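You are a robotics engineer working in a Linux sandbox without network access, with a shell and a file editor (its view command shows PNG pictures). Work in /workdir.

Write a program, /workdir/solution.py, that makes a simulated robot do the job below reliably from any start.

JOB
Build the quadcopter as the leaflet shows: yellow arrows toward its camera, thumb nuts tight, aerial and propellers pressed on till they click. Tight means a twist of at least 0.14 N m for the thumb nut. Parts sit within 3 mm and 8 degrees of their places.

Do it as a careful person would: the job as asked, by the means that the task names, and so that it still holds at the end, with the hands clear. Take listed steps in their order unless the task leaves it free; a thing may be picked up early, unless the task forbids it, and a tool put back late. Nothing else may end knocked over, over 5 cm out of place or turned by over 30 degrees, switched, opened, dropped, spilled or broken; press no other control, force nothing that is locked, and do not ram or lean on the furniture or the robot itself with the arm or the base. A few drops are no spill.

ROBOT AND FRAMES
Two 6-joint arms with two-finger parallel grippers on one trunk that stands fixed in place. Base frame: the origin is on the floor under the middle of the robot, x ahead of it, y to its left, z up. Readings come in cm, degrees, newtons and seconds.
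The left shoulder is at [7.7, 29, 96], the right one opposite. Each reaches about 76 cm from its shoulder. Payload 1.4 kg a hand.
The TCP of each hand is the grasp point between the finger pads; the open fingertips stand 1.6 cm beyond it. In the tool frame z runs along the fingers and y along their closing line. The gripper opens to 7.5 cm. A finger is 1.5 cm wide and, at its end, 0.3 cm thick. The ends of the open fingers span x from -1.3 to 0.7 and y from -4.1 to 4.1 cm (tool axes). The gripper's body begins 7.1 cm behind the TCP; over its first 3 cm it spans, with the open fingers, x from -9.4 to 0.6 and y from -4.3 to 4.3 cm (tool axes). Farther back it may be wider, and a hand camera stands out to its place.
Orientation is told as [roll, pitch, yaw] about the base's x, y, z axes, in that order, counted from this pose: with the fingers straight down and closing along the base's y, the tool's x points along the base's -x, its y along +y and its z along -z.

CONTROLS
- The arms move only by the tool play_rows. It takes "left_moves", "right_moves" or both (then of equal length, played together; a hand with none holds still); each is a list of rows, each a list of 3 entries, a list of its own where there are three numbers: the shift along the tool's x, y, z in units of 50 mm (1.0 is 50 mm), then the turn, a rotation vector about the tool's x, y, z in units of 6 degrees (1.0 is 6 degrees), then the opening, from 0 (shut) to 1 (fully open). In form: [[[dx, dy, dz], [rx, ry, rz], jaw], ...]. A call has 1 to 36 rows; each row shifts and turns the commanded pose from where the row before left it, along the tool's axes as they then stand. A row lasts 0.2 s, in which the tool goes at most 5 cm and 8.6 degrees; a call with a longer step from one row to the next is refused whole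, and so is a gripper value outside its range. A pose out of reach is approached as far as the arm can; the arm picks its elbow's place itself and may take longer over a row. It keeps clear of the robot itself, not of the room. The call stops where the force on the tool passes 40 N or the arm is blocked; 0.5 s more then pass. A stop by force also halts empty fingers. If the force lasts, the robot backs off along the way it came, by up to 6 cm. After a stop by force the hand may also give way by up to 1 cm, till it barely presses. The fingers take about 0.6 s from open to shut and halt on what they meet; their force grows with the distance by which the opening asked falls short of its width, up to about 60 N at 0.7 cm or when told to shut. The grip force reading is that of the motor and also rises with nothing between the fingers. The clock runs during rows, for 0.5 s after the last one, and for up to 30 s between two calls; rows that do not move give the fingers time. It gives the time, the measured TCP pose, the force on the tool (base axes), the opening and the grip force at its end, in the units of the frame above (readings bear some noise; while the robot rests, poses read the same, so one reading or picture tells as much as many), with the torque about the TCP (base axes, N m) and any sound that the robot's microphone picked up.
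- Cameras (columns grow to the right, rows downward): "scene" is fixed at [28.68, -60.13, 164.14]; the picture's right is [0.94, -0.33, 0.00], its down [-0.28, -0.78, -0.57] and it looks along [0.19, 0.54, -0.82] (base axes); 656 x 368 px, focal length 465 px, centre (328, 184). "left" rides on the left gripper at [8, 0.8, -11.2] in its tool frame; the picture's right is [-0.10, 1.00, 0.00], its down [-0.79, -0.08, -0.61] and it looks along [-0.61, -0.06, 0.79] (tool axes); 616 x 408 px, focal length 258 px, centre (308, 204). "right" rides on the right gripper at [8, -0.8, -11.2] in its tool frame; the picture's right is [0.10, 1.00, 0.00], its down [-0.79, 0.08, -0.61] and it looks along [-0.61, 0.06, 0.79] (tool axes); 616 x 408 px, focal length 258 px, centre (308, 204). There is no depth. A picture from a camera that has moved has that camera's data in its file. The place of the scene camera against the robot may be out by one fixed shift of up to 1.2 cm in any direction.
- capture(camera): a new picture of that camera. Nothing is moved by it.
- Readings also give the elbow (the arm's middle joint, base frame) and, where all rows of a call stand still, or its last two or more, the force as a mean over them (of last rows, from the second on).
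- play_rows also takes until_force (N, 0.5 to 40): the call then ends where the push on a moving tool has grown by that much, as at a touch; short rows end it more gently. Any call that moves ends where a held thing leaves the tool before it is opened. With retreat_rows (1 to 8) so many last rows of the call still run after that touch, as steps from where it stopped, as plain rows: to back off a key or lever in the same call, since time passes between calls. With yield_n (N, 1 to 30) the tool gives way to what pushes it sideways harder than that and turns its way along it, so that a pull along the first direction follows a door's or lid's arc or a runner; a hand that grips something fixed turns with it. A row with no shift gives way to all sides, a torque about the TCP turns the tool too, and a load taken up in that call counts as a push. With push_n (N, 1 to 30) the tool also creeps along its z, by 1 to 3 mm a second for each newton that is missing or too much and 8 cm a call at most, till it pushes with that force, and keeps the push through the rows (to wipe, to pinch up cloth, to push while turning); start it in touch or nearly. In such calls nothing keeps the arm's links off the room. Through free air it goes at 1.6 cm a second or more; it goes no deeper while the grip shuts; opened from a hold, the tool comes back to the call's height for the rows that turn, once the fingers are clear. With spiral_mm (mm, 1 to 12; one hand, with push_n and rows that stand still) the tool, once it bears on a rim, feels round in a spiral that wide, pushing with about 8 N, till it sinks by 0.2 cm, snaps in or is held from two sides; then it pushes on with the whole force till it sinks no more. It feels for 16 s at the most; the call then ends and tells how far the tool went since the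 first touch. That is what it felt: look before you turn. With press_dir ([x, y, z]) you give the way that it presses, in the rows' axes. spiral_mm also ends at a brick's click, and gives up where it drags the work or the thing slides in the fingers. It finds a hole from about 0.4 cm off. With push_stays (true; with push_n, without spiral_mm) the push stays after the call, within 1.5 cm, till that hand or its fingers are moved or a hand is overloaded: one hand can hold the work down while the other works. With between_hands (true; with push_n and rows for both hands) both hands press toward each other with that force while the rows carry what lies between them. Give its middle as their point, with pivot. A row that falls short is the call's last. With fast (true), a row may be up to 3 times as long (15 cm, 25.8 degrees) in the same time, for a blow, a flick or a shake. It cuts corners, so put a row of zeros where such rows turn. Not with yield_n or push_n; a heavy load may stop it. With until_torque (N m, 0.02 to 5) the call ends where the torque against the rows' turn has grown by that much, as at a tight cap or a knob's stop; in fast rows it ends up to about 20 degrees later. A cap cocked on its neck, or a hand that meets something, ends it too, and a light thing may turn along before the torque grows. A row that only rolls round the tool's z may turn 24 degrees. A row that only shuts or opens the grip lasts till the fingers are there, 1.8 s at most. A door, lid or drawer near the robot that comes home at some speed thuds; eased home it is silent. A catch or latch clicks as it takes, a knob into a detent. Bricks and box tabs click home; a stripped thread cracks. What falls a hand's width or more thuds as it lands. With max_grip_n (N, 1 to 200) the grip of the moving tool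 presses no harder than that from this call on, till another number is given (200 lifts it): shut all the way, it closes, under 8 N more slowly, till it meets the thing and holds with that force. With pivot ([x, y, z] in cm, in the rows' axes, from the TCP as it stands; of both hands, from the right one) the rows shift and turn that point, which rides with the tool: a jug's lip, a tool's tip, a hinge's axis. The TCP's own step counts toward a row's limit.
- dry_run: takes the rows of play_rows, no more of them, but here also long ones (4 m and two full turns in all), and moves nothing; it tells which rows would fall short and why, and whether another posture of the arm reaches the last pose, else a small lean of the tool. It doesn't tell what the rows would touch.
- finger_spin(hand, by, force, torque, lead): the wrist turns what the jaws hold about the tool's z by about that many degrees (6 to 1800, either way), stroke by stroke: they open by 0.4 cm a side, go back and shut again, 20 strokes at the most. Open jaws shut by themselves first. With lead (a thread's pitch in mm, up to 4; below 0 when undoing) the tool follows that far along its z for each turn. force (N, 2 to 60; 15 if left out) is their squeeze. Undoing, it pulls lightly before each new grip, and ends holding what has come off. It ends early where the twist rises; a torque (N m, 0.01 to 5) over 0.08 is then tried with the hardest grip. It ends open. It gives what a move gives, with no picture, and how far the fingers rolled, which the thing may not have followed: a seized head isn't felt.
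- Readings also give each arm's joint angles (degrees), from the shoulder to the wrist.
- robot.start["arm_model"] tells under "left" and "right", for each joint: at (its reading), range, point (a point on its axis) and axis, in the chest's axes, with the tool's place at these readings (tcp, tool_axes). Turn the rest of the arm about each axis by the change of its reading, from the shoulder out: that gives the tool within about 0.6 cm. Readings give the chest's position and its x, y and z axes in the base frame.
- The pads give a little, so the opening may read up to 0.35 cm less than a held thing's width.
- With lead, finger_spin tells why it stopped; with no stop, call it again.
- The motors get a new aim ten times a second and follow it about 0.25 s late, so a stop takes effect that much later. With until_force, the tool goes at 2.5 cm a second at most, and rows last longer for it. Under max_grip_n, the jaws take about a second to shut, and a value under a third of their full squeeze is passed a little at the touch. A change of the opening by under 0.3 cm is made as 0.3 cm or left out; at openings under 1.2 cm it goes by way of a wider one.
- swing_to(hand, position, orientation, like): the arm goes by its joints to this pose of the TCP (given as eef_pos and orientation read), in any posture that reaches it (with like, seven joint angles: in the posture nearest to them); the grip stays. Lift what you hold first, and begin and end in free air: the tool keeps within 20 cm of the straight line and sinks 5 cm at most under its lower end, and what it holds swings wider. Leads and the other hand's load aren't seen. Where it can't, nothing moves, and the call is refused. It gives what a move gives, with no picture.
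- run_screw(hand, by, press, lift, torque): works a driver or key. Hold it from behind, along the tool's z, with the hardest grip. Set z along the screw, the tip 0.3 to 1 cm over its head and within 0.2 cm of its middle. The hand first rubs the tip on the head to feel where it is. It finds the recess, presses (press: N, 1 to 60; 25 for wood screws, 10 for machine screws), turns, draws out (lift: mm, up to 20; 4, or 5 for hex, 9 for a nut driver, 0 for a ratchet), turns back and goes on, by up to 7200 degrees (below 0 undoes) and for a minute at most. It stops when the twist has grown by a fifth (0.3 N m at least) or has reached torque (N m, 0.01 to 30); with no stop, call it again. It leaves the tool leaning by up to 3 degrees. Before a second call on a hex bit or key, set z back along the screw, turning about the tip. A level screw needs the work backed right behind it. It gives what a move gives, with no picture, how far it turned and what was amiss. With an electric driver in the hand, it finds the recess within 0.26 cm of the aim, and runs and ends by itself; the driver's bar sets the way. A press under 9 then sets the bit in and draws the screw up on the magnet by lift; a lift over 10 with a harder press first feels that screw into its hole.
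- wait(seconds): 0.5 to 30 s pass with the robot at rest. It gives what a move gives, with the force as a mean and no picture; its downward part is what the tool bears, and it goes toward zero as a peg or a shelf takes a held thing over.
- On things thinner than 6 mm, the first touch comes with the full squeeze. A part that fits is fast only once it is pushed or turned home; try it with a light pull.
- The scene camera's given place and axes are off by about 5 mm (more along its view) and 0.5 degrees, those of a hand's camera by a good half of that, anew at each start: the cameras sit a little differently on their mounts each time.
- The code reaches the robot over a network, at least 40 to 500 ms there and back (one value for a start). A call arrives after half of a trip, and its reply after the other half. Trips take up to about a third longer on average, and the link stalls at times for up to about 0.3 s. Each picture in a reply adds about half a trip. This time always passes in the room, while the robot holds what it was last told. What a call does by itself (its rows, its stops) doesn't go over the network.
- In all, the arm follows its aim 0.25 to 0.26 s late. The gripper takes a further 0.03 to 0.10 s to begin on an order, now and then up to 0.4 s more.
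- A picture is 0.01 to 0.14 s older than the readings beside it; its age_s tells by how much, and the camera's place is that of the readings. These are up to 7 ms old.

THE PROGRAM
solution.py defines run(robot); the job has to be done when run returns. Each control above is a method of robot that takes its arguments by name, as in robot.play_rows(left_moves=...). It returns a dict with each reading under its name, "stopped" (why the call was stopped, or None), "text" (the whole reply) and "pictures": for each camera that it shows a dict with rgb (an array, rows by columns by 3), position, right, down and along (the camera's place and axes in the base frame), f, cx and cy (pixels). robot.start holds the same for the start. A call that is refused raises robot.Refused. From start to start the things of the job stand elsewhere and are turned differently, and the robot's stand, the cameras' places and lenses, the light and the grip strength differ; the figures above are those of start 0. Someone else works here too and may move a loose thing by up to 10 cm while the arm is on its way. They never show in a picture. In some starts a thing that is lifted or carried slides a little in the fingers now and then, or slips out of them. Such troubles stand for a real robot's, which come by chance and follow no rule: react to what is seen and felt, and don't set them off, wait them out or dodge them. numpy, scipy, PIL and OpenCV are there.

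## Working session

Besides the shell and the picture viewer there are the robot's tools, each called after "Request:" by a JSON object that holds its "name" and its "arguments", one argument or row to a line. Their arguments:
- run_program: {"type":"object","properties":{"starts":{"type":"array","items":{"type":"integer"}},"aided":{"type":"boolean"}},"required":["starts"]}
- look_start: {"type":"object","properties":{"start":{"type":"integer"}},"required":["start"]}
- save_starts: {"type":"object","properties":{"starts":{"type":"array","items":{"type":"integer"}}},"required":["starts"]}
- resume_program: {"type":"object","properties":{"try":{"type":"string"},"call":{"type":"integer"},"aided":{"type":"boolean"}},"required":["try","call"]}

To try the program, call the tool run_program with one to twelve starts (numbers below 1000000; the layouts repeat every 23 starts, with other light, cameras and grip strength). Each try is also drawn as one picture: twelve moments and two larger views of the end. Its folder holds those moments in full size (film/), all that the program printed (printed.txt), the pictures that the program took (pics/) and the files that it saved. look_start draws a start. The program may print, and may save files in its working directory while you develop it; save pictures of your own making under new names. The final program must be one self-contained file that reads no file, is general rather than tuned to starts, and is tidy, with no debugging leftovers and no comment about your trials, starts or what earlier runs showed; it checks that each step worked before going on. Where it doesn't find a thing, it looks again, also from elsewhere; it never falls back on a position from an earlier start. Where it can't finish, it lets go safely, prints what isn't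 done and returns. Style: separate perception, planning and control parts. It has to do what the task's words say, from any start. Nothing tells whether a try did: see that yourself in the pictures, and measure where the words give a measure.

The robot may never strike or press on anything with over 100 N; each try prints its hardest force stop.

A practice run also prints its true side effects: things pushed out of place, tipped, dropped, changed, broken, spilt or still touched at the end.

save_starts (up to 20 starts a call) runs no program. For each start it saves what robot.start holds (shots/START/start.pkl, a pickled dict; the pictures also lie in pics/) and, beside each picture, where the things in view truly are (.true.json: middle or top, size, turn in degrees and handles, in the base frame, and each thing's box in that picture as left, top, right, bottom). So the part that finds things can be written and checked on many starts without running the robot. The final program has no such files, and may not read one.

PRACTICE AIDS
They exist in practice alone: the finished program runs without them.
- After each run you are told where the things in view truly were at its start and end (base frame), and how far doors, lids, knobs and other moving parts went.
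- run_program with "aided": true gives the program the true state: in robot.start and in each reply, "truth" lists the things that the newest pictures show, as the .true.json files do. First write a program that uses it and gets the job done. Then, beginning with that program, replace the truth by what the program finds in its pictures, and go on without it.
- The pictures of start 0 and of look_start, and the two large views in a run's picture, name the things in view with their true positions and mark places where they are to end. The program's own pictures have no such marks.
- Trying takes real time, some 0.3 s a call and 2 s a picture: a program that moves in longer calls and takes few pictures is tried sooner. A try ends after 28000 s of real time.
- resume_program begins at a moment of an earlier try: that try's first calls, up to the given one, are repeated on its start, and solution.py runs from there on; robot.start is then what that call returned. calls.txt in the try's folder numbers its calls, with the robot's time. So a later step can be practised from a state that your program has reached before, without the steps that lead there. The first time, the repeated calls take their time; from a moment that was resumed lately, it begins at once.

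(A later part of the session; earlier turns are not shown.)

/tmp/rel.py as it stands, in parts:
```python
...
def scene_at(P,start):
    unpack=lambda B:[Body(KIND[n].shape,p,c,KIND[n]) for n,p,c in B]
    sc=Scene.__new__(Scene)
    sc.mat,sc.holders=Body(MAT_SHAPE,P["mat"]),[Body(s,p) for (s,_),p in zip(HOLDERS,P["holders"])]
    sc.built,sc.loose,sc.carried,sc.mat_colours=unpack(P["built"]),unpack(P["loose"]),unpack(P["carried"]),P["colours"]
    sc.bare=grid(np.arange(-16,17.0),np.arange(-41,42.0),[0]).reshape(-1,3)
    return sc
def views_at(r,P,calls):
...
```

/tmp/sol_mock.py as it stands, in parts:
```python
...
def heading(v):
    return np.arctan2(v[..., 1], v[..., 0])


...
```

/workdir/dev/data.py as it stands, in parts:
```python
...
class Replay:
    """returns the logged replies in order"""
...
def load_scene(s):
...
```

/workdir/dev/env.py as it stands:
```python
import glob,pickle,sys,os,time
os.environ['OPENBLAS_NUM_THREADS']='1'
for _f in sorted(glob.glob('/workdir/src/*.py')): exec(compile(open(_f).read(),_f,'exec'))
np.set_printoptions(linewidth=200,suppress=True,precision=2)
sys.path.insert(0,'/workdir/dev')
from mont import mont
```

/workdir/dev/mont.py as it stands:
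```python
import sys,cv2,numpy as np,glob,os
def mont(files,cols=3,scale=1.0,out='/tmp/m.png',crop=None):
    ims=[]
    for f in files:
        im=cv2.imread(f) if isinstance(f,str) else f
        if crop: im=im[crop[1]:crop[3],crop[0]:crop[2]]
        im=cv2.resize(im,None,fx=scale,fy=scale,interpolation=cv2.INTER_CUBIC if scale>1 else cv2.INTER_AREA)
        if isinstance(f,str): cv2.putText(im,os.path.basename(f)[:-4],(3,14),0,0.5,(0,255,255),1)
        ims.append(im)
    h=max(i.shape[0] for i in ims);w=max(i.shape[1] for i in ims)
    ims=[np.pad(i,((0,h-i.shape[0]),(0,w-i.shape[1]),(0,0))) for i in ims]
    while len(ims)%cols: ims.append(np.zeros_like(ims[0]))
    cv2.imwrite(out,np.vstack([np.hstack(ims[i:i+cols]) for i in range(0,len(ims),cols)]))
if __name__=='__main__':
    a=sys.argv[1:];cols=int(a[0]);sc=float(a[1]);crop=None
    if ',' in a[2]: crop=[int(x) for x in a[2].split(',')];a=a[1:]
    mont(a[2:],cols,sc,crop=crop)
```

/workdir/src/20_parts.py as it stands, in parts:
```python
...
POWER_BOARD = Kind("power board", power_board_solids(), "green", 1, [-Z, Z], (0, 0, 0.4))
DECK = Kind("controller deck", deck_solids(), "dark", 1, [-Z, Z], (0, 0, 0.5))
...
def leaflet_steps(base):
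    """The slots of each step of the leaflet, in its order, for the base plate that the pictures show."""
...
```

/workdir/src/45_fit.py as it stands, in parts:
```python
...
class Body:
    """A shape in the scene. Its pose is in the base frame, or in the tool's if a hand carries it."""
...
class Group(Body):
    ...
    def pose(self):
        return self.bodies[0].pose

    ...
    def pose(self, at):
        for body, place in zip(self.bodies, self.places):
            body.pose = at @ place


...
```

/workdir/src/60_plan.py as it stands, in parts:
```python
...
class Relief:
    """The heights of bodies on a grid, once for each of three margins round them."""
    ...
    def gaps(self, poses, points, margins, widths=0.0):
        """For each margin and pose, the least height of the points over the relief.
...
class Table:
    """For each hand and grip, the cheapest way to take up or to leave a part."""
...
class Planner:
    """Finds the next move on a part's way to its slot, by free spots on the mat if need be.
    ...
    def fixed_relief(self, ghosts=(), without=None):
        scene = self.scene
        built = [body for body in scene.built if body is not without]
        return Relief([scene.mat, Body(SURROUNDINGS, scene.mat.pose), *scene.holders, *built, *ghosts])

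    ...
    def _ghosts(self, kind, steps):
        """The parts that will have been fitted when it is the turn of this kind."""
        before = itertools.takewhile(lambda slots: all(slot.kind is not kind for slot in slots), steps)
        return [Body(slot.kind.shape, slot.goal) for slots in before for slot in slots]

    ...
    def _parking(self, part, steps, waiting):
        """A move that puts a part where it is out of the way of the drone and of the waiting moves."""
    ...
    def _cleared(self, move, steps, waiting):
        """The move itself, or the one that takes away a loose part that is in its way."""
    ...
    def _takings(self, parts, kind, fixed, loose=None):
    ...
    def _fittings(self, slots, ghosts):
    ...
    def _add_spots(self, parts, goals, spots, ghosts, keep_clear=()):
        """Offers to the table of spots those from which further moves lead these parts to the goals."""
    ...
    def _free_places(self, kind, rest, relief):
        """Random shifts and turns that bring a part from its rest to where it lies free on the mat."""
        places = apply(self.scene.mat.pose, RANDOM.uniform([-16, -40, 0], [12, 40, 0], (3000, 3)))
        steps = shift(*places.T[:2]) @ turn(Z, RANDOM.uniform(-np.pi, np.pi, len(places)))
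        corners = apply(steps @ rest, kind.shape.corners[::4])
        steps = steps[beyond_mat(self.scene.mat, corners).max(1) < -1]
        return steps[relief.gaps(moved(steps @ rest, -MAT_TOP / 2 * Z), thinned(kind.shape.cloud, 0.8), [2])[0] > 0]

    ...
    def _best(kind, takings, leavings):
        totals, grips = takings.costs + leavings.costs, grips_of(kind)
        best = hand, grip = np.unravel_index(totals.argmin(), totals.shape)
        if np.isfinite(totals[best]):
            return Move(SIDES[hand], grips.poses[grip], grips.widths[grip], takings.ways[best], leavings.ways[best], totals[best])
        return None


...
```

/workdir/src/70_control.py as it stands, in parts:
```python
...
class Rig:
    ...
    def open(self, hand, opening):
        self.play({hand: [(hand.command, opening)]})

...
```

```bash
cd /workdir; for s in 85 78 86 76 93 89; do echo "== $s"; grep -E "AWKW|DRAG|MOVE|taken|refit|SEARCHED|press|NO P|Trace|ADAPT|IN HAND|given" runs/023_start$s/trace.txt | cut -c1-175; cat runs/023_start$s/printed.txt | head -3; done
```

```text
== 85
  44.6 #36 AWKWARD controller deck [ 75.98 -19.66 76.23] yaw -128 tilt 8 9.1
  44.6 #36 DRAG controller deck [ 75.98 -19.66 76.23] right (70.7,-20.3,77.1) L50 b8 (66.3,-19.4,77.1) L50 b8
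  77.5 #38 refit controller deck 0.12 [-0.9 1.4 -0.1 0.1 -4.7 -0.4]
  85.0 #41 press 15 4 part [-0.4 -0.6 -3. -0.3 0.2 0. ] F [ 5.6 2.1 -1.1] 
 103.0 #51 refit orange motor arm 0.21 [ 1.6 0.6 -0.4 -0.1 0.5 0.1]
 103.0 #51 refit orange motor arm 0.18 [ 0.5 1.1 0.7 -0.3 1. 0.3]
 103.0 #51 refit thumb nut 0.15 [-0.7 1.5 2. -0.3 -1.8 4. ]
 103.0 #51 SEARCHED [ 75.77 -19.52 76. ] gone [] found [('controller deck', array([ 73.05, -19.67, 76.7 ]), np.float64(1.0), 0.23)] missing []
 103.0 #51 AWKWARD controller deck [ 73.05 -19.67 76.7 ] yaw -133 tilt 0 2.9
 103.0 #51 MOVE controller deck right (72.3,-20.0,77.3) L50 b23 -> (41.6,8.5,77.0) L50 b26 spot cost 12.0
 111.9 #53 refit controller deck 0.20 [ 1.2 -2.6 -0.8 -0.2 -0.2 -0.2]
 119.5 #59 taken True w 2.92/3.00 [ 1.3 -0.5 -0.1 -0. 4.4 0.2]
 134.1 #69 refit controller deck 0.24 [ 9.7 3.1 1. -0.1 0.2 -1.5]
 134.1 #69 AWKWARD power board [69.79 -4.71 75.91] yaw 71 tilt 0 7.6
 134.1 #69 DRAG power board [69.79 -4.71 75.91] right (65.3,-7.2,76.8) L50 b47 (61.0,-5.8,76.8) L50 b47
 137.8 #71 refit power board 0.34 [-0.6 1.7 0.5 -0.2 -0.1 0.3]
 145.0 #74 press 15 4 part [ 2.1 -3.5 0.7 -0.4 -0.5 -0.4] F [ 7.2 0.9 -1.9] 
 163.9 #84 refit orange motor arm 0.22 [ 0.3 -0. 0. 0.1 0. -0.1]
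 163.9 #84 refit orange motor arm 0.18 [ 0.2 -0.3 0.4 -0.7 0.6 -0.1]
 163.9 #84 refit thumb nut 0.24 [-1.1 0.5 0.1 -1. -2. -1.4]
 163.9 #84 refit thumb nut 0.20 [ 0.5 -2.2 0.6 0.1 0.8 -17.2]
 163.9 #84 SEARCHED [69.72 -4.54 76. ] gone [] found [('power board', array([65.86, -4.31, 76.01]), np.float64(1.0), 0.37)] missing []
 163.9 #84 AWKWARD power board [65.86 -4.31 76.01] yaw 65 tilt 0 2.3
 163.9 #84 NO PARKING
 163.9 #84 DRAG power board [65.86 -4.31 76.01] right (61.2,-6.0,77.0) L40 b23 (56.7,-6.3,77.0) L40 b23
 171.9 #86 refit power board 0.34 [ 0.3 0.9 0.1 -0.2 0.2 0.1]
 177.4 #88 press 15 4 part [ 1.9 -2. -1. -0.2 -0.4 -0.2] F [-4.5 -2.8 1. ] 
 195.1 #98 refit orange motor arm 0.24 [-0.1 0.3 -0.5 -0.2 0.3 0.3]
 195.1 #98 refit orange motor arm 0.19 [-1. 1.6 -0.1 0.3 0.4 -1. ]
 195.1 #98 refit green propeller 0.24 [ 0.1 -0.1 0.4 -0.5 -0.4 -0.3]
 195.1 #98 SEARCHED [65.9 -4.22 76. ] gone [] found [('power board', array([61.57, -4.47, 76.02]), np.float64(1.0), 0.4)] missing []
 195.1 #98 AWKWARD power board [61.57 -4.47 76.02] yaw 70 tilt 0 0.6
== 78
  52.5 #36 AWKWARD controller deck [ 59.84 -10.92 76.46] yaw -100 tilt 0 0.5
  52.5 #36 AWKWARD power board [ 76.5 -32.2 75.65] yaw 140 tilt 8 9.7
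  52.5 #36 DRAG power board [ 76.5 -32.2 75.65] right (71.4,-33.0,77.1) L50 b23 (67.2,-31.3,77.1) L50 b23
  87.0 #38 refit power board 0.32 [ 0. -0.4 1.1 0.2 -0.3 -0.1]
  94.6 #41 press 15 4 part [ 2.1 -13.3 -0.2 -1.4 -0.5 -1.9] F [ 2.8 -1.7 -0.4] 
 119.2 #52 SEARCHED [ 76.5 -32.25 76. ] gone [] found [('power board', array([ 76.05, -32.36, 75.83]), np.float64(0.99), 0.31)] missing []
 119.2 #52 AWKWARD power board [ 76.05 -32.36 75.83] yaw 140 tilt 8 7.4
 119.2 #52 DRAG power board [ 76.05 -32.36 75.83] right (70.9,-33.1,77.3) L50 b23 (66.7,-31.4,77.3) L50 b23
 125.7 #54 refit power board 0.33 [ 0.2 1.5 -0.5 -0.3 0. -0.3]
 132.1 #56 press 15 4 part [ 2.2 -13.2 1.9 -1.3 -0.4 -2.2] F [ 4.4 -2.5 -2. ] 
 149.6 #66 SEARCHED [ 76.07 -32.22 76. ] gone [] found [('power board', array([ 76.01, -32.64, 75.82]), np.float64(0.99), 0.34)] missing []
 149.6 #66 AWKWARD power board [ 76.01 -32.64 75.82] yaw 139 tilt 8 7.4
 149.6 #66 NO PARKING
 149.6 #66 DRAG power board [ 76.01 -32.64 75.82] right (70.9,-33.3,77.3) L50 b23 (66.7,-31.6,77.3) L50 b23
 156.1 #68 refit power board 0.30 [-0.1 2.5 0.2 -0. 0. -0.1]
 163.7 #71 press 15 4 part [ 3. -12.9 0.9 -1.5 -0.6 -2. ] F [ 1.4 -2.1 -2.6] 
 185.8 #81 SEARCHED [ 76. -32.39 76. ] gone [] found [('power board', array([ 75.98, -32.67, 75.79]), np.float64(0.99), 0.27)] missing []
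 185.8 #81 AWKWARD power board [ 75.98 -32.67 75.79] yaw 138 tilt 8 7.4
 185.8 #81 NO PARKING
 185.8 #81 DRAG power board [ 75.98 -32.67 75.79] right (70.8,-33.2,77.3) L50 b23 (66.3,-33.1,77.3) L50 b23
 192.2 #83 refit power board 0.31 [ 0.3 -0.5 0.2 -0.3 -0.1 -0.5]
 199.9 #86 press 15 4 part [-3.4 -0.5 -4.1 -0.1 0.4 -0. ] F [-1. -0.4 -1.7] 
 217.4 #96 SEARCHED [ 76.01 -32.72 76. ] gone [] found [('power board', array([ 75.78, -32.92, 75.84]), np.float64(0.99), 0.36)] missing []
 217.4 #96 AWKWARD power board [ 75.78 -32.92 75.84] yaw 137 tilt 8 7.3
 217.4 #96 NO PARKING
 217.4 #96 DRAG power board [ 75.78 -32.92 75.84] right (70.6,-33.4,77.4) L50 b23 (66.3,-34.8,77.4) L50 b23
 223.4 #98 refit power board 0.32 [ 0.7 -0.4 -0.2 -0.2 -0.3 -0.3]
 230.0 #100 press 15 4 part [-0.5 1. -2.3 0.1 0.4 0.2] F [ 7.7 -1.2 -3. ] 
 250.3 #110 SEARCHED [ 75.84 -32.96 76. ] gone [] found [('power board', array([ 75.35, -33.71, 75.99]), np.float64(0.99), 0.31)] missing []
== 86
  41.8 #36 AWKWARD controller deck [ 74.64 -22.6 76.38] yaw -137 tilt 9 4.1
  41.8 #36 NO PARKING
  41.8 #36 DRAG controller deck [ 74.64 -22.6 76.38] right (69.4,-22.2,77.4) L50 b-19 (65.6,-19.7,77.4) L50 b-19
  74.3 #38 refit controller deck 0.20 [ 0.4 -0. -0. 0.1 -0.4 0.4]
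  80.2 #40 press 15 4 part [-0.2 -0. -0.9 -0. 0.1 -0. ] F [-4.5 -1.4 -0.5] 
  95.9 #50 refit orange motor arm 0.24 [ 1.7 0.5 -0.9 -0.3 -0.6 -0.2]
  95.9 #50 SEARCHED [ 74.67 -22.61 76. ] gone [] found [('controller deck', array([ 70.57, -21.88, 76.9 ]), np.float64(0.98), 0.21)] missing []
  95.9 #50 AWKWARD controller deck [ 70.57 -21.88 76.9 ] yaw -162 tilt 12 0.9
  95.9 #50 AWKWARD power board [62.7 -2.48 75.9 ] yaw 56 tilt 0 0.5
== 76
  44.3 #36 AWKWARD controller deck [ 74.82 -30.24 76.3 ] yaw -94 tilt 11 2.1
  44.3 #36 NO PARKING
  44.3 #36 DRAG controller deck [ 74.82 -30.24 76.3 ] right (70.7,-33.1,77.4) L45 b-0 (66.2,-33.1,77.4) L45 b-0
  77.1 #38 refit controller deck 0.18 [-1.3 -2. 0.6 0.3 0.2 0.1]
  84.0 #41 press 15 4 part [-2.6 -1.4 -3. 0. 0.2 0.2] F [-5.6 1.1 0.5] 
 104.1 #51 refit orange motor arm 0.23 [ 1.5 1.5 0. -0.1 0.3 0.3]
 104.1 #51 SEARCHED [ 74.7 -30.45 76. ] gone [] found [('controller deck', array([ 74.61, -30.22, 76.24]), np.float64(0.98), 0.2)] missing []
 104.1 #51 AWKWARD controller deck [ 74.61 -30.22 76.24] yaw -95 tilt 11 3.1
 104.1 #51 NO PARKING
 104.1 #51 DRAG controller deck [ 74.61 -30.22 76.24] right (71.0,-26.9,77.1) L45 b-0 (66.5,-26.8,77.1) L45 b-0
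 110.6 #53 refit controller deck 0.19 [-0.3 -0.2 0. 0.5 0.2 -0.1]
 117.7 #56 press 15 4 part [-2.4 -1.2 -3.4 -0. 0.4 -0.2] F [ 6.2 0.6 -3.4] 
 136.8 #67 refit orange motor arm 0.24 [ 0.8 -0.5 -0.7 -0.3 0. -0.4]
 136.8 #67 SEARCHED [ 74.59 -30.25 76. ] gone [] found [('controller deck', array([ 73.81, -29.55, 76.47]), np.float64(1.0), 0.3)] missing []
 136.8 #67 AWKWARD controller deck [ 73.81 -29.55 76.47] yaw -83 tilt 0 2.9
 136.8 #67 NO PARKING
 136.8 #67 DRAG controller deck [ 73.81 -29.55 76.47] right (69.7,-26.9,76.9) L45 b0 (65.4,-25.4,76.9) L45 b0
 143.3 #69 refit controller deck 0.26 [-0.1 -3. 0.8 -0.1 -0.2 -0.5]
 150.2 #72 press 15 4 part [ 0.8 -1.9 -0.6 -0.1 0. -0. ] F [ 8.4 0.9 -2.5] 
 164.1 #82 refit orange motor arm 0.24 [ 0.5 -0. -0.8 -0.6 -0.2 -0.5]
 164.1 #82 SEARCHED [ 73.79 -29.85 76. ] gone [] found [('controller deck', array([ 73.47, -29.12, 76.42]), np.float64(1.0), 0.29)] missing []
 164.1 #82 AWKWARD controller deck [ 73.47 -29.12 76.42] yaw -74 tilt 1 1.8
 164.1 #82 NO PARKING
 164.1 #82 DRAG controller deck [ 73.47 -29.12 76.42] right (69.0,-27.0,76.8) L45 b1 (64.5,-27.1,76.8) L45 b1
 169.4 #84 refit controller deck 0.26 [-0.3 1.5 1.1 0.5 0. 0.1]
 175.0 #86 press 15 4 part [ 0.8 -0.2 -2.4 -0.2 -0.3 -0.2] F [-3. -0.3 -0.4] 
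 189.9 #96 SEARCHED [ 73.44 -28.99 76. ] gone [] found [('controller deck', array([ 73.44, -28.86, 76.52]), np.float64(1.0), 0.22)] missing []
 189.9 #96 AWKWARD controller deck [ 73.44 -28.86 76.52] yaw -73 tilt 0 1.8
 189.9 #96 NO PARKING
 189.9 #96 DRAG controller deck [ 73.44 -28.86 76.52] right (68.9,-26.8,76.9) L45 b1 (64.4,-26.9,76.9) L45 b1
 195.7 #98 refit controller deck 0.28 [-0. -2.9 -0.2 0.1 -0.1 -0.4]
 202.6 #101 press 15 4 part [-0.2 0.4 0.8 0.3 -0.3 0. ] F [ 8.6 0.6 -3.1] 
 220.3 #111 refit orange motor arm 0.25 [ 0.4 -0.1 -0.3 0.2 -0.4 0.1]
 220.3 #111 SEARCHED [ 73.43 -29.14 76. ] gone [] found [('controller deck', array([ 73.13, -28.56, 76.45]), np.float64(1.0), 0.24)] missing []
 220.3 #111 AWKWARD power board [ 60.19 -10.4 75.88] yaw -167 tilt 0 0.1
== 93
  58.0 #36 AWKWARD controller deck [ 73.99 -37.87 76.38] yaw -43 tilt 9 3.0
  58.0 #36 NO PARKING
  58.0 #36 DRAG controller deck [ 73.99 -37.87 76.38] right (68.8,-38.0,77.5) L45 b-7 (64.3,-37.4,77.5) L45 b-7
  92.1 #38 refit controller deck 0.17 [ 1.3 -0.9 -0.6 0.5 -0.3 -0. ]
  99.0 #40 press 15 4 part [ 3.4 0.4 2.1 -0. -0.9 0.3] F [ 1. 0. -2.8] 
 125.3 #51 refit orange motor arm 0.18 [ 1.5 1.1 -0.2 -0.4 -0.7 -0.2]
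 125.3 #51 SEARCHED [ 74.11 -37.98 76. ] gone [] found [('controller deck', array([ 70.08, -37.43, 77.04]), np.float64(0.98), 0.19)] missing []
 125.3 #51 AWKWARD controller deck [ 70.08 -37.43 77.04] yaw -44 tilt 12 2.4
 125.3 #51 MOVE controller deck right (68.7,-36.6,79.3) L43 b2 -> (44.1,-31.9,78.4) L55 b-45 spot cost 11.1
 134.7 #53 refit controller deck 0.19 [ 1.1 -1.7 -0.2 -0. -0.4 -0.2]
 143.9 #59 taken True w 1.34/1.52 [ 0.1 -0.2 1.5 0.1 0.1 -0.1]
 158.2 #68 refit controller deck 0.30 [-0.5 1.7 1.1 -0.2 -0.2 -0.4]
 158.2 #68 AWKWARD power board [ 68.05 -10.52 75.9 ] yaw -56 tilt 1 3.1
 158.2 #68 NO PARKING
 158.2 #68 DRAG power board [ 68.05 -10.52 75.9 ] right (63.4,-10.0,77.0) L40 b42 (59.1,-11.4,77.0) L40 b42
 163.1 #70 refit power board 0.34 [-1. 2.3 0.3 0.4 -0.6 0.2]
 169.8 #72 press 15 4 part [ 1. -0.5 0.4 0. -0.4 0.2] F [ 8.2 2.2 -2.6] 
 190.1 #82 refit orange motor arm 0.17 [-2.1 1.8 0.6 -0.2 -0.2 0.7]
 190.1 #82 refit thumb nut 0.23 [-0.9 -0.2 0.4 1.6 -0.1 -1.1]
 190.1 #82 refit spacer 0.23 [-1.4 1.3 1.6 1.2 -1. -3.5]
 190.1 #82 SEARCHED [ 67.94 -10.29 76. ] gone [] found [('power board', array([ 67.59, -10.48, 76.02]), np.float64(1.0), 0.28)] missing []
 190.1 #82 AWKWARD power board [ 67.59 -10.48 76.02] yaw -56 tilt 0 2.2
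 190.1 #82 NO PARKING
 190.1 #82 DRAG power board [ 67.59 -10.48 76.02] right (62.7,-9.6,77.1) L40 b-7 (58.5,-11.0,77.1) L40 b-7
 198.7 #84 refit power board 0.29 [ 1.1 -0.4 -0.6 -0.1 -0.4 0.1]
 206.8 #87 press 15 4 part [ 1.7 0. -1.7 0.2 -0.2 -0.2] F [-3.3 -1.4 -0.4] 
 227.1 #97 SEARCHED [ 67.69 -10.52 76. ] gone [] found [('power board', array([ 67.32, -10.7 , 76. ]), np.float64(1.0), 0.32)] missing []
 227.1 #97 AWKWARD power board [ 67.32 -10.7 76. ] yaw -54 tilt 1 3.1
 227.1 #97 NO PARKING
 227.1 #97 DRAG power board [ 67.32 -10.7 76. ] right (62.5,-10.0,77.1) L40 b-8 (58.2,-11.3,77.1) L40 b-8
 234.7 #99 refit power board 0.32 [ 0.5 1.1 -0.2 0.1 -0.4 -0.4]
 241.3 #101 press 15 4 part [ 1.3 -1.2 -1.6 0.2 -0.3 -0.2] F [-2.1 -0.8 -0.4] 
 261.7 #111 refit orange motor arm 0.21 [ 0.7 -1.3 2.5 -0.5 -0.9 0.4]
 261.7 #111 refit spacer 0.24 [ 3. -0.4 1.6 -0.2 -2.5 2.9]
 261.7 #111 SEARCHED [ 67.37 -10.59 76. ] gone [] found [('power board', array([ 63.26, -11.05, 75.97]), np.float64(1.0), 0.29)] missing []
 261.7 #111 AWKWARD power board [ 63.26 -11.05 75.97] yaw -40 tilt 0 1.8
 261.7 #111 NO PARKING
 261.7 #111 DRAG power board [ 63.26 -11.05 75.97] right (58.4,-11.9,77.0) L45 b43 (54.9,-14.7,77.0) L45 b43
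 270.4 #113 refit power board 0.32 [ 0.4 -1.1 -0.3 0.1 0. 0. ]
 277.3 #115 press 15 4 part [ 1.1 1.1 0.2 -0.1 -0.3 0.2] F [ 1.1 1. -2.1] 
 296.8 #125 refit orange motor arm 0.19 [-1.2 1.4 -2. 1.6 1. -0.2]
 296.8 #125 refit thumb nut 0.22 [-0.6 -0.9 -0.3 -1. 0.5 7.4]
 296.8 #125 SEARCHED [ 63.3 -11.16 76. ] gone [] found [('power board', array([ 63.07, -11.23, 76.08]), np.float64(1.0), 0.31)] missing []
 296.8 #125 AWKWARD power board [ 63.07 -11.23 76.08] yaw -39 tilt 0 2.3
 296.8 #125 NO PARKING
 296.8 #125 DRAG power board [ 63.07 -11.23 76.08] right (58.2,-11.8,77.1) L40 b18 (54.7,-14.6,77.1) L40 b18
 307.7 #127 refit power board 0.36 [-0. 1.9 -1.3 -0. -0.1 0.1]
 314.4 #129 press 15 4 part [-0.4 2.4 -0.3 0.2 0.1 0.5] F [-1.7 -0.1 -1.5] 
 334.6 #139 refit orange motor arm 0.19 [-3. -3.5 2.7 -0.1 2.1 0.4]
 334.6 #139 refit orange motor arm 0.18 [ 0.3 0.6 0.1 -1. 0.2 -0.1]
 334.6 #139 SEARCHED [ 63.06 -11.04 76. ] gone [] found [('power board', array([ 59.14, -12.52, 76.01]), np.float64(1.0), 0.27)] missing []
== 89
  46.7 #36 AWKWARD controller deck [ 73.26 -25.1 76.72] yaw 127 tilt 11 3.0
  46.7 #36 MOVE controller deck right (72.4,-24.8,77.6) L48 b-19 -> (47.7,-9.9,77.2) L55 b-38 spot cost 19.0
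  79.6 #38 refit controller deck 0.13 [ 0.1 0. 0.6 0.3 -0.4 0.3]
  96.1 #47 SEARCHED [ 73.26 -25.1 76. ] gone [] found [('controller deck', array([ 73.21, -25.12, 76.81]), np.float64(0.98), 0.21)] missing []
  96.1 #47 taken False w 7.50/3.00 
  96.1 #47 AWKWARD controller deck [ 73.21 -25.12 76.81] yaw 127 tilt 11 3.5
  96.1 #47 MOVE controller deck right (72.4,-25.3,77.7) L46 b13 -> (48.2,-11.2,77.2) L55 b25 spot cost 20.4
 102.2 #49 refit controller deck 0.23 [-0.1 -0.8 0.2 -0. 0.2 0.1]
 110.7 #56 taken True w 5.66/5.00 [ -1. 0.8 1.3 -21.6 1. -11.4]
 110.7 #56 ADAPTED [ -1. 0.8 1.3 -21.6 1. -11.4] spot (47.4,-6.4,77.3) L56 b-17
 123.2 #65 refit controller deck 0.30 [ 0.9 0.1 0.8 0.4 -0.2 0.1]
 123.2 #65 AWKWARD power board [68.49 -2.73 76.02] yaw 59 tilt 0 4.4
 123.2 #65 NO PARKING
 123.2 #65 DRAG power board [68.49 -2.73 76.02] right (63.8,-4.3,77.0) L45 b49 (59.7,-6.1,77.0) L45 b49
 126.9 #67 refit power board 0.45 [-0. -0.1 -0.6 -0. 0.2 -0.1]
 132.6 #69 press 15 4 part [-0. 2.1 2. -0. -0.6 0.1] F [ 1.4 1.2 -2.4] 
 149.1 #79 refit thumb nut 0.24 [-0.7 -0. 0.7 -0.5 -0.5 3.3]
 149.1 #79 SEARCHED [68.5 -2.74 76. ] gone [] found [('power board', array([64.54, -4.06, 75.99]), np.float64(1.0), 0.36)] missing []
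 149.1 #79 AWKWARD power board [64.54 -4.06 75.99] yaw 62 tilt 0 1.4
```

```bash
cd /workdir; cat > /tmp/np.py <<'E'
exec(open('/tmp/rel.py').read().split("if __name__")[0])
def load(run,call):
    f=glob.glob(f'/workdir/runs/{run[:3]}_start{run[4:]}')[0];r=Replay(f);PP=pickle.load(open(f+'/points.pkl','rb'))
    P=PP[max(k for k in PP if k<=call)];sc=scene_at(P,r.start);ch,_=views_at(r,P,[]);sc.chains=list(ch.values())
    steps=leaflet_steps(sc.built[0])
    for s,k in zip([s for st in steps for s in st],P['slots']): s.part=None if k is None else sc.built[k]
    return r,P,sc,Planner(sc),[x for x in ([s for s in st if not s.part] for st in steps) if x]
_f=lambda T:'(%.1f,%.1f,%.1f) L%.0f b%.0f' % (*T[:3, 3], np.degrees(np.arctan2(-T[2, 0], -T[2, 2])), np.degrees(heading(np.cross(T[:3, 1], Z))))
if __name__=='__main__':
  for run,call,kind in (('023_85',84,POWER_BOARD),('023_86',36,DECK),('023_76',36,DECK),('023_76',82,DECK),('023_93',68,POWER_BOARD),('023_93',111,POWER_BOARD),('023_89',65,POWER_BOARD),('023_78',66,POWER_BOARD)):
    r,P,sc,pl,steps=load(run,call);part=[p for p in sc.loose if p.kind is kind][0]
    ghosts=pl._ghosts(kind,steps);slots=[s for st in steps for s in st if s.kind is kind]
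    fit=pl._fittings(slots,ghosts);spots=Table(kind);pl._add_spots([part],fit,spots,ghosts,[Body(s.kind.shape,s.goal) for s in steps[0]])
    tk=pl._takings([part],kind,pl.fixed_relief());m=pl._best(kind,tk,spots)
    print(run,call,'fit %.1f (%d) spots %.1f (%d) take %.1f (%d)'%(fit.costs.min(),np.isfinite(fit.costs).sum(),spots.costs.min(),np.isfinite(spots.costs).sum(),tk.costs.min(),np.isfinite(tk.costs).sum()),m and (m.cost,_f(m.taking.pose@m.grip)),'cleared',m and bool(pl._cleared(m,steps,[])))
E
python3 /tmp/np.py; for s in 74 80 82 88 83 75; do echo "== $s"; grep -E "AWKW|MOVE|taken|press|NO P|Trace|ADAPT|IN HAND|given" runs/023_start$s/trace.txt | cut -c1-135; done
```

```text
023_85 84 fit 1.0 (44) spots inf (0) take 2.3 (32) None cleared None
023_86 36 fit 0.7 (228) spots 6.4 (470) take 4.1 (16) (np.float64(23.612218002140118), '(73.0,-23.5,77.4) L47 b9') cleared True
023_76 36 fit 0.9 (231) spots 6.3 (784) take 3.9 (18) None cleared None
023_76 82 fit 0.9 (231) spots 6.8 (742) take 3.0 (25) (np.float64(17.745280797221437), '(72.3,-28.0,78.4) L50 b1') cleared True
023_93 68 fit 1.3 (59) spots 7.1 (204) take 3.6 (19) None cleared None
023_93 111 fit 1.3 (59) spots 6.9 (230) take 1.8 (45) (np.float64(13.90850187921204), '(62.4,-12.0,77.2) L45 b50') cleared True
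023_89 65 fit 1.2 (40) spots 6.2 (230) take 4.4 (13) (np.float64(20.39234404745983), '(67.6,-3.8,77.2) L50 b47') cleared True
023_78 66 fit 1.4 (49) spots 7.1 (210) take 15.4 (8) None cleared None
== 74
  44.0 #36 AWKWARD controller deck [ 66.95 -34.87 77.25] yaw 180 tilt 0 0.1
  44.0 #36 AWKWARD power board [69.73 -7.95 75.9 ] yaw -22 tilt 0 4.5
  44.0 #36 MOVE power board right (68.9,-8.0,77.1) L50 b2 -> (57.0,11.5,77.0) L50 b34 spot cost 17.9
  85.1 #45 IN HAND [ 9.5 -2. -0.6 7.9 11.8 4.5] 0.23
  85.1 #45 taken True w 3.30/3.22 [ 4.4 -2.5 4. 6.5 12.7 4.2]
  85.1 #45 ADAPTED [ 4.4 -2.5 4. 6.5 12.7 4.2] spot (42.3,8.3,78.3) L53 b36
== 80
  40.4 #36 AWKWARD controller deck [68.61 -4.25 76.45] yaw 58 tilt 0 2.6
  40.4 #36 MOVE controller deck right (67.3,-5.4,78.5) L45 b10 -> (54.4,11.8,78.5) L45 b63 spot cost 13.4
  80.7 #45 IN HAND [ 0.7 -1.2 -1. 6.9 0.2 5.1] 0.22
  80.7 #45 taken True w 1.34/1.52 [-1.4 -1.8 0.8 8.9 0.2 8.9]
  80.7 #45 ADAPTED [-1.4 -1.8 0.8 8.9 0.2 8.9] spot (46.0,11.9,78.5) L45 b89
  92.9 #54 AWKWARD power board [ 65.37 -18.73 76.49] yaw -79 tilt 7 5.3
  92.9 #54 MOVE power board right (64.3,-19.1,77.8) L38 b44 -> (40.7,-4.0,77.1) L40 b84 spot cost 21.4
 105.5 #64 taken False w 6.11/3.36 
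 105.5 #64 AWKWARD power board [ 65.18 -18.28 76.56] yaw -82 tilt 7 7.0
 115.1 #69 press 15 4 part [ 1.1 -3.2 0.8 -0.4 -0.5 -0.4] F [ 5.6 2.7 -3.2] 
 129.5 #79 AWKWARD power board [ 61.7 -16.5 76.36] yaw -75 tilt 6 4.9
 129.5 #79 MOVE power board right (60.1,-16.9,77.8) L45 b15 -> (55.7,13.4,77.3) L45 b18 spot cost 29.2
 143.7 #88 taken True w 3.32/3.36 [ 1.1 -1.1 0. 3. 0.1 -4.3]
== 82
  40.3 #36 AWKWARD controller deck [ 69.49 -43.24 77.23] yaw 6 tilt 11 1.1
  40.3 #36 AWKWARD power board [ 67.2 -28.04 76.62] yaw -62 tilt 8 4.7
  40.3 #36 MOVE power board right (66.7,-27.2,77.9) L57 b-51 -> (48.1,21.2,77.3) L50 b81 spot cost 20.7
  80.5 #45 taken True w 3.30/3.22 [-5. -0.6 3.5 -0.1 0.3 -1.8]
  80.5 #45 ADAPTED [-5. -0.6 3.5 -0.1 0.3 -1.8] spot (47.0,19.7,77.1) L50 b79
== 88
  41.4 #36 AWKWARD controller deck [ 67.94 -16.69 77.25] yaw -64 tilt 0 0.7
  41.4 #36 AWKWARD power board [65.22 -3.74 76.29] yaw 134 tilt 4 2.2
  41.4 #36 NO PARKING
  80.8 #40 press 15 4 part [ 1.1 0.4 -1.6 -0.1 -0.3 0.4] F [ 0.4 0.1 -2.2] 
  96.2 #50 AWKWARD power board [60.94 -5.27 76.38] yaw 135 tilt 5 0.5
== 83
  51.0 #36 AWKWARD controller deck [ 68.62 -34.17 77.24] yaw 5 tilt 0 2.0
  51.0 #36 NO PARKING
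  90.3 #40 press 15 4 part [-0.6 -0.7 -1.9 -0.1 0.1 -0.4] F [ 4. -0.3 -1.9] 
 109.6 #50 AWKWARD controller deck [ 64.75 -32.13 77.3 ] yaw 15 tilt 0 0.2
 109.6 #50 AWKWARD power board [ 60.9 -21.41 76.63] yaw 101 tilt 7 1.9
 109.6 #50 MOVE power board right (59.8,-21.6,77.8) L37 b11 -> (40.3,17.1,77.2) L30 b21 spot cost 11.6
 124.0 #58 taken True w 3.30/3.36 [-0.2 -0.2 0.6 -0.3 -0.9 0.9]
== 75
  48.0 #36 AWKWARD controller deck [ 71.98 -44.78 76.62] yaw 164 tilt 11 1.0
  48.0 #36 AWKWARD power board [ 65.25 -32.1 76.72] yaw 179 tilt 0 0.1
```

```bash
cd /workdir; cat > /tmp/dk4.py <<'E'
exec(open('/workdir/dev/env.py').read());exec(open('/workdir/dev/data.py').read())
for n in range(int(sys.argv[1]),23,2):
    ch,V,sc=load_scene(n);sc.chains=list(ch.values());pl=Planner(sc);steps=leaflet_steps(sc.built[0])
    for p in sc.loose:
        g=pl._ghosts(p.kind,steps);t=time.time()
        now,then=(pl._takings([p],p.kind,pl.fixed_relief(m),Relief([])).costs.min() for m in ([],g));t=time.time()-t
        under=Relief(g).gaps(p.pose[None],p.shape.cloud,[2])[0,0]<0
        if then>now+1.5 or under or now>5:
            crowded=Relief([*sc.holders,*sc.built,*sc.loose,*g,*[Body(s.kind.shape,s.goal) for s in steps[0]]])
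            m=pl._parking(p,steps,[])
            print(n,p.kind.name,p.middle,'now %.1f then %.1f'%(now,then),'under'*int(under),'free',len(pl._free_places(p.kind,p.kind.rests[0],crowded)),'park',m and (m.taking.part.kind.name,round(float(m.cost),1)),'%.2fs'%t,flush=True)
E
python3 /tmp/dk4.py 0 > /tmp/a0.txt & python3 /tmp/dk4.py 1 > /tmp/a1.txt; wait; sort -n /tmp/a0.txt /tmp/a1.txt
```

```text
0 controller deck [60.57 -9.18 76.52] now 0.1 then 0.1 under free 23 park ('controller deck', 10.4) 0.19s
0 power board [67.34  6.1  75.97] now 4.3 then 6.0 under free 24 park ('power board', 14.1) 0.21s
0 thumb nut [49.11 -4.78 75.69] now 0.0 then inf under free 1018 park ('thumb nut', 4.6) 0.53s
1 power board [ 68.12 -10.48  75.97] now 2.3 then 6.7 under free 18 park None 0.20s
1 spacer [46.65  5.62 76.17] now 0.0 then inf under free 1422 park ('spacer', 4.3) 0.55s
1 thumb nut [ 45.08 -14.83  75.69] now 0.0 then 0.4 under free 1175 park ('thumb nut', 4.9) 0.57s
2 aerial [68.09 -0.89 76.3 ] now 4.9 then 7.9  free 429 park ('aerial', 18.2) 0.58s
2 thumb nut [ 46.28 -14.19  75.71] now 0.0 then 0.5 under free 1195 park ('thumb nut', 6.1) 0.64s
2 thumb nut [44.12 -9.2  75.7 ] now 0.0 then 0.0 under free 1253 park ('thumb nut', 6.1) 0.60s
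3 controller deck [ 61.51 -18.73  76.54] now 0.2 then 0.7 under free 32 park ('controller deck', 8.0) 0.20s
3 spacer [46.65  3.13 76.14] now 0.0 then inf under free 1475 park ('spacer', 4.3) 0.57s
3 thumb nut [ 47.27 -15.61  75.66] now 0.0 then inf under free 1274 park ('thumb nut', 4.7) 0.49s
4 power board [ 69.38 -22.54  75.97] now 0.3 then 0.8 under free 20 park ('power board', 12.2) 0.17s
5 power board [69.69 -7.84 75.94] now 4.5 then 7.7 under free 45 park ('power board', 18.2) 0.18s
5 spacer [48.54 11.39 76.17] now 0.0 then inf under free 1513 park ('spacer', 4.3) 0.54s
5 thumb nut [45.03 -8.84 75.67] now 0.0 then 0.7 under free 1260 park ('thumb nut', 5.7) 0.57s
6 aerial [72.21 -2.91 75.84] now 4.2 then 6.8  free 473 park ('white propeller', 10.6) 0.42s
6 green propeller [ 46.81 -21.67  75.86] now 1.1 then 2.7  free 228 park ('green propeller', 11.9) 0.17s
6 thumb nut [42.52 -0.74 75.67] now 0.0 then 0.0 under free 1197 park ('thumb nut', 4.5) 0.67s
7 aerial [65.93  8.54 76.23] now 2.3 then 3.1 under free 410 park ('aerial', 13.9) 0.54s
7 power board [ 60.27 -10.41  75.93] now 0.1 then 0.1 under free 66 park ('power board', 6.9) 0.18s
8 power board [ 68.08 -23.01  75.98] now 1.9 then 2.4 under free 45 park ('power board', 7.8) 0.19s
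8 spacer [45.26  3.48 76.17] now 0.0 then 0.5 under free 1488 park ('spacer', 4.4) 0.57s
9 controller deck [ 59.93 -11.06  76.5 ] now 0.5 then 0.5 under free 9 park ('controller deck', 13.9) 0.19s
9 power board [ 76.59 -32.38  75.65] now 9.6 then 9.6  free 3 park None 0.20s
9 thumb nut [49.1  -5.29 75.67] now 0.0 then 2.1 under free 1146 park ('thumb nut', 6.1) 0.52s
10 white propeller [46.51 -1.45 75.84] now 1.2 then 1.2 under free 178 park ('white propeller', 10.5) 0.16s
11 aerial [68.93  9.26 76.28] now 2.1 then 5.3 under free 473 park ('aerial', 13.5) 0.48s
11 controller deck [68.5  -4.28 76.54] now 2.6 then 4.0 under free 23 park ('controller deck', 14.0) 0.15s
11 power board [ 65.25 -18.75  76.56] now 5.4 then 5.4  free 31 park ('power board', 19.8) 0.17s
11 spacer [46.78 -8.26 76.19] now 0.0 then inf under free 1413 park ('spacer', 4.3) 0.54s
12 power board [65.93  3.52 75.95] now 2.2 then 2.6 under free 9 park ('blue motor arm', 7.8) 0.20s
12 spacer [46.94 -2.91 76.15] now 0.0 then inf under free 1484 park ('spacer', 4.3) 0.54s
13 aerial [68.13 -1.78 76.3 ] now 5.4 then 8.0 under free 455 park ('aerial', 17.4) 0.50s
14 aerial [63.42 15.75 76.28] now 1.0 then 2.4 under free 318 park ('aerial', 11.4) 0.58s
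14 spacer [47.78 11.68 76.17] now 0.0 then inf under free 1304 park ('spacer', 4.3) 0.55s
15 spacer [48.25 19.82 76.2 ] now 0.0 then inf under free 1420 park ('spacer', 4.3) 0.52s
15 white propeller [51.47 -3.49 75.9 ] now 1.6 then 1.6 under free 128 park ('white propeller', 16.9) 0.15s
16 controller deck [ 76.12 -19.53  76.29] now inf then inf  free 15 park None 0.16s
16 power board [69.89 -4.59 75.96] now 7.6 then 7.6  free 15 park ('power board', 16.5) 0.19s
17 power board [62.74 -2.55 75.96] now 0.4 then 0.4 under free 56 park ('power board', 9.8) 0.18s
18 power board [66.72  7.55 75.94] now 0.3 then inf under free 3 park None 0.16s
18 white propeller [ 43.22 -11.32  75.86] now 1.4 then 1.8 under free 170 park ('white propeller', 10.3) 0.13s
19 power board [65.14 -3.75 76.37] now 2.2 then 2.2 under free 2 park None 0.23s
20 power board [68.62 -2.73 75.93] now 4.5 then inf under free 42 park ('power board', 14.1) 0.15s
20 spacer [47.66 15.41 76.17] now 0.0 then inf under free 1535 park ('spacer', 4.3) 0.52s
21 aerial [75.24 -5.59 76.27] now 8.3 then 8.3  free 269 park ('aerial', 20.7) 0.52s
21 controller deck [ 71.97 -21.26  76.55] now 0.9 then 3.1 under free 12 park None 0.16s
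21 green propeller [ 50.   -22.26  75.86] now 1.1 then 1.1 under free 97 park ('green propeller', 15.7) 0.13s
22 aerial [66.03  8.52 76.28] now 1.6 then 9.1 under free 446 park ('aerial', 12.6) 0.54s
22 power board [65.16 -9.04 75.95] now 2.8 then inf under free 38 park ('power board', 15.0) 0.18s
22 white propeller [ 40.48 -12.56  75.89] now 1.1 then 1.1 under free 187 park ('white propeller', 10.3) 0.16s
```

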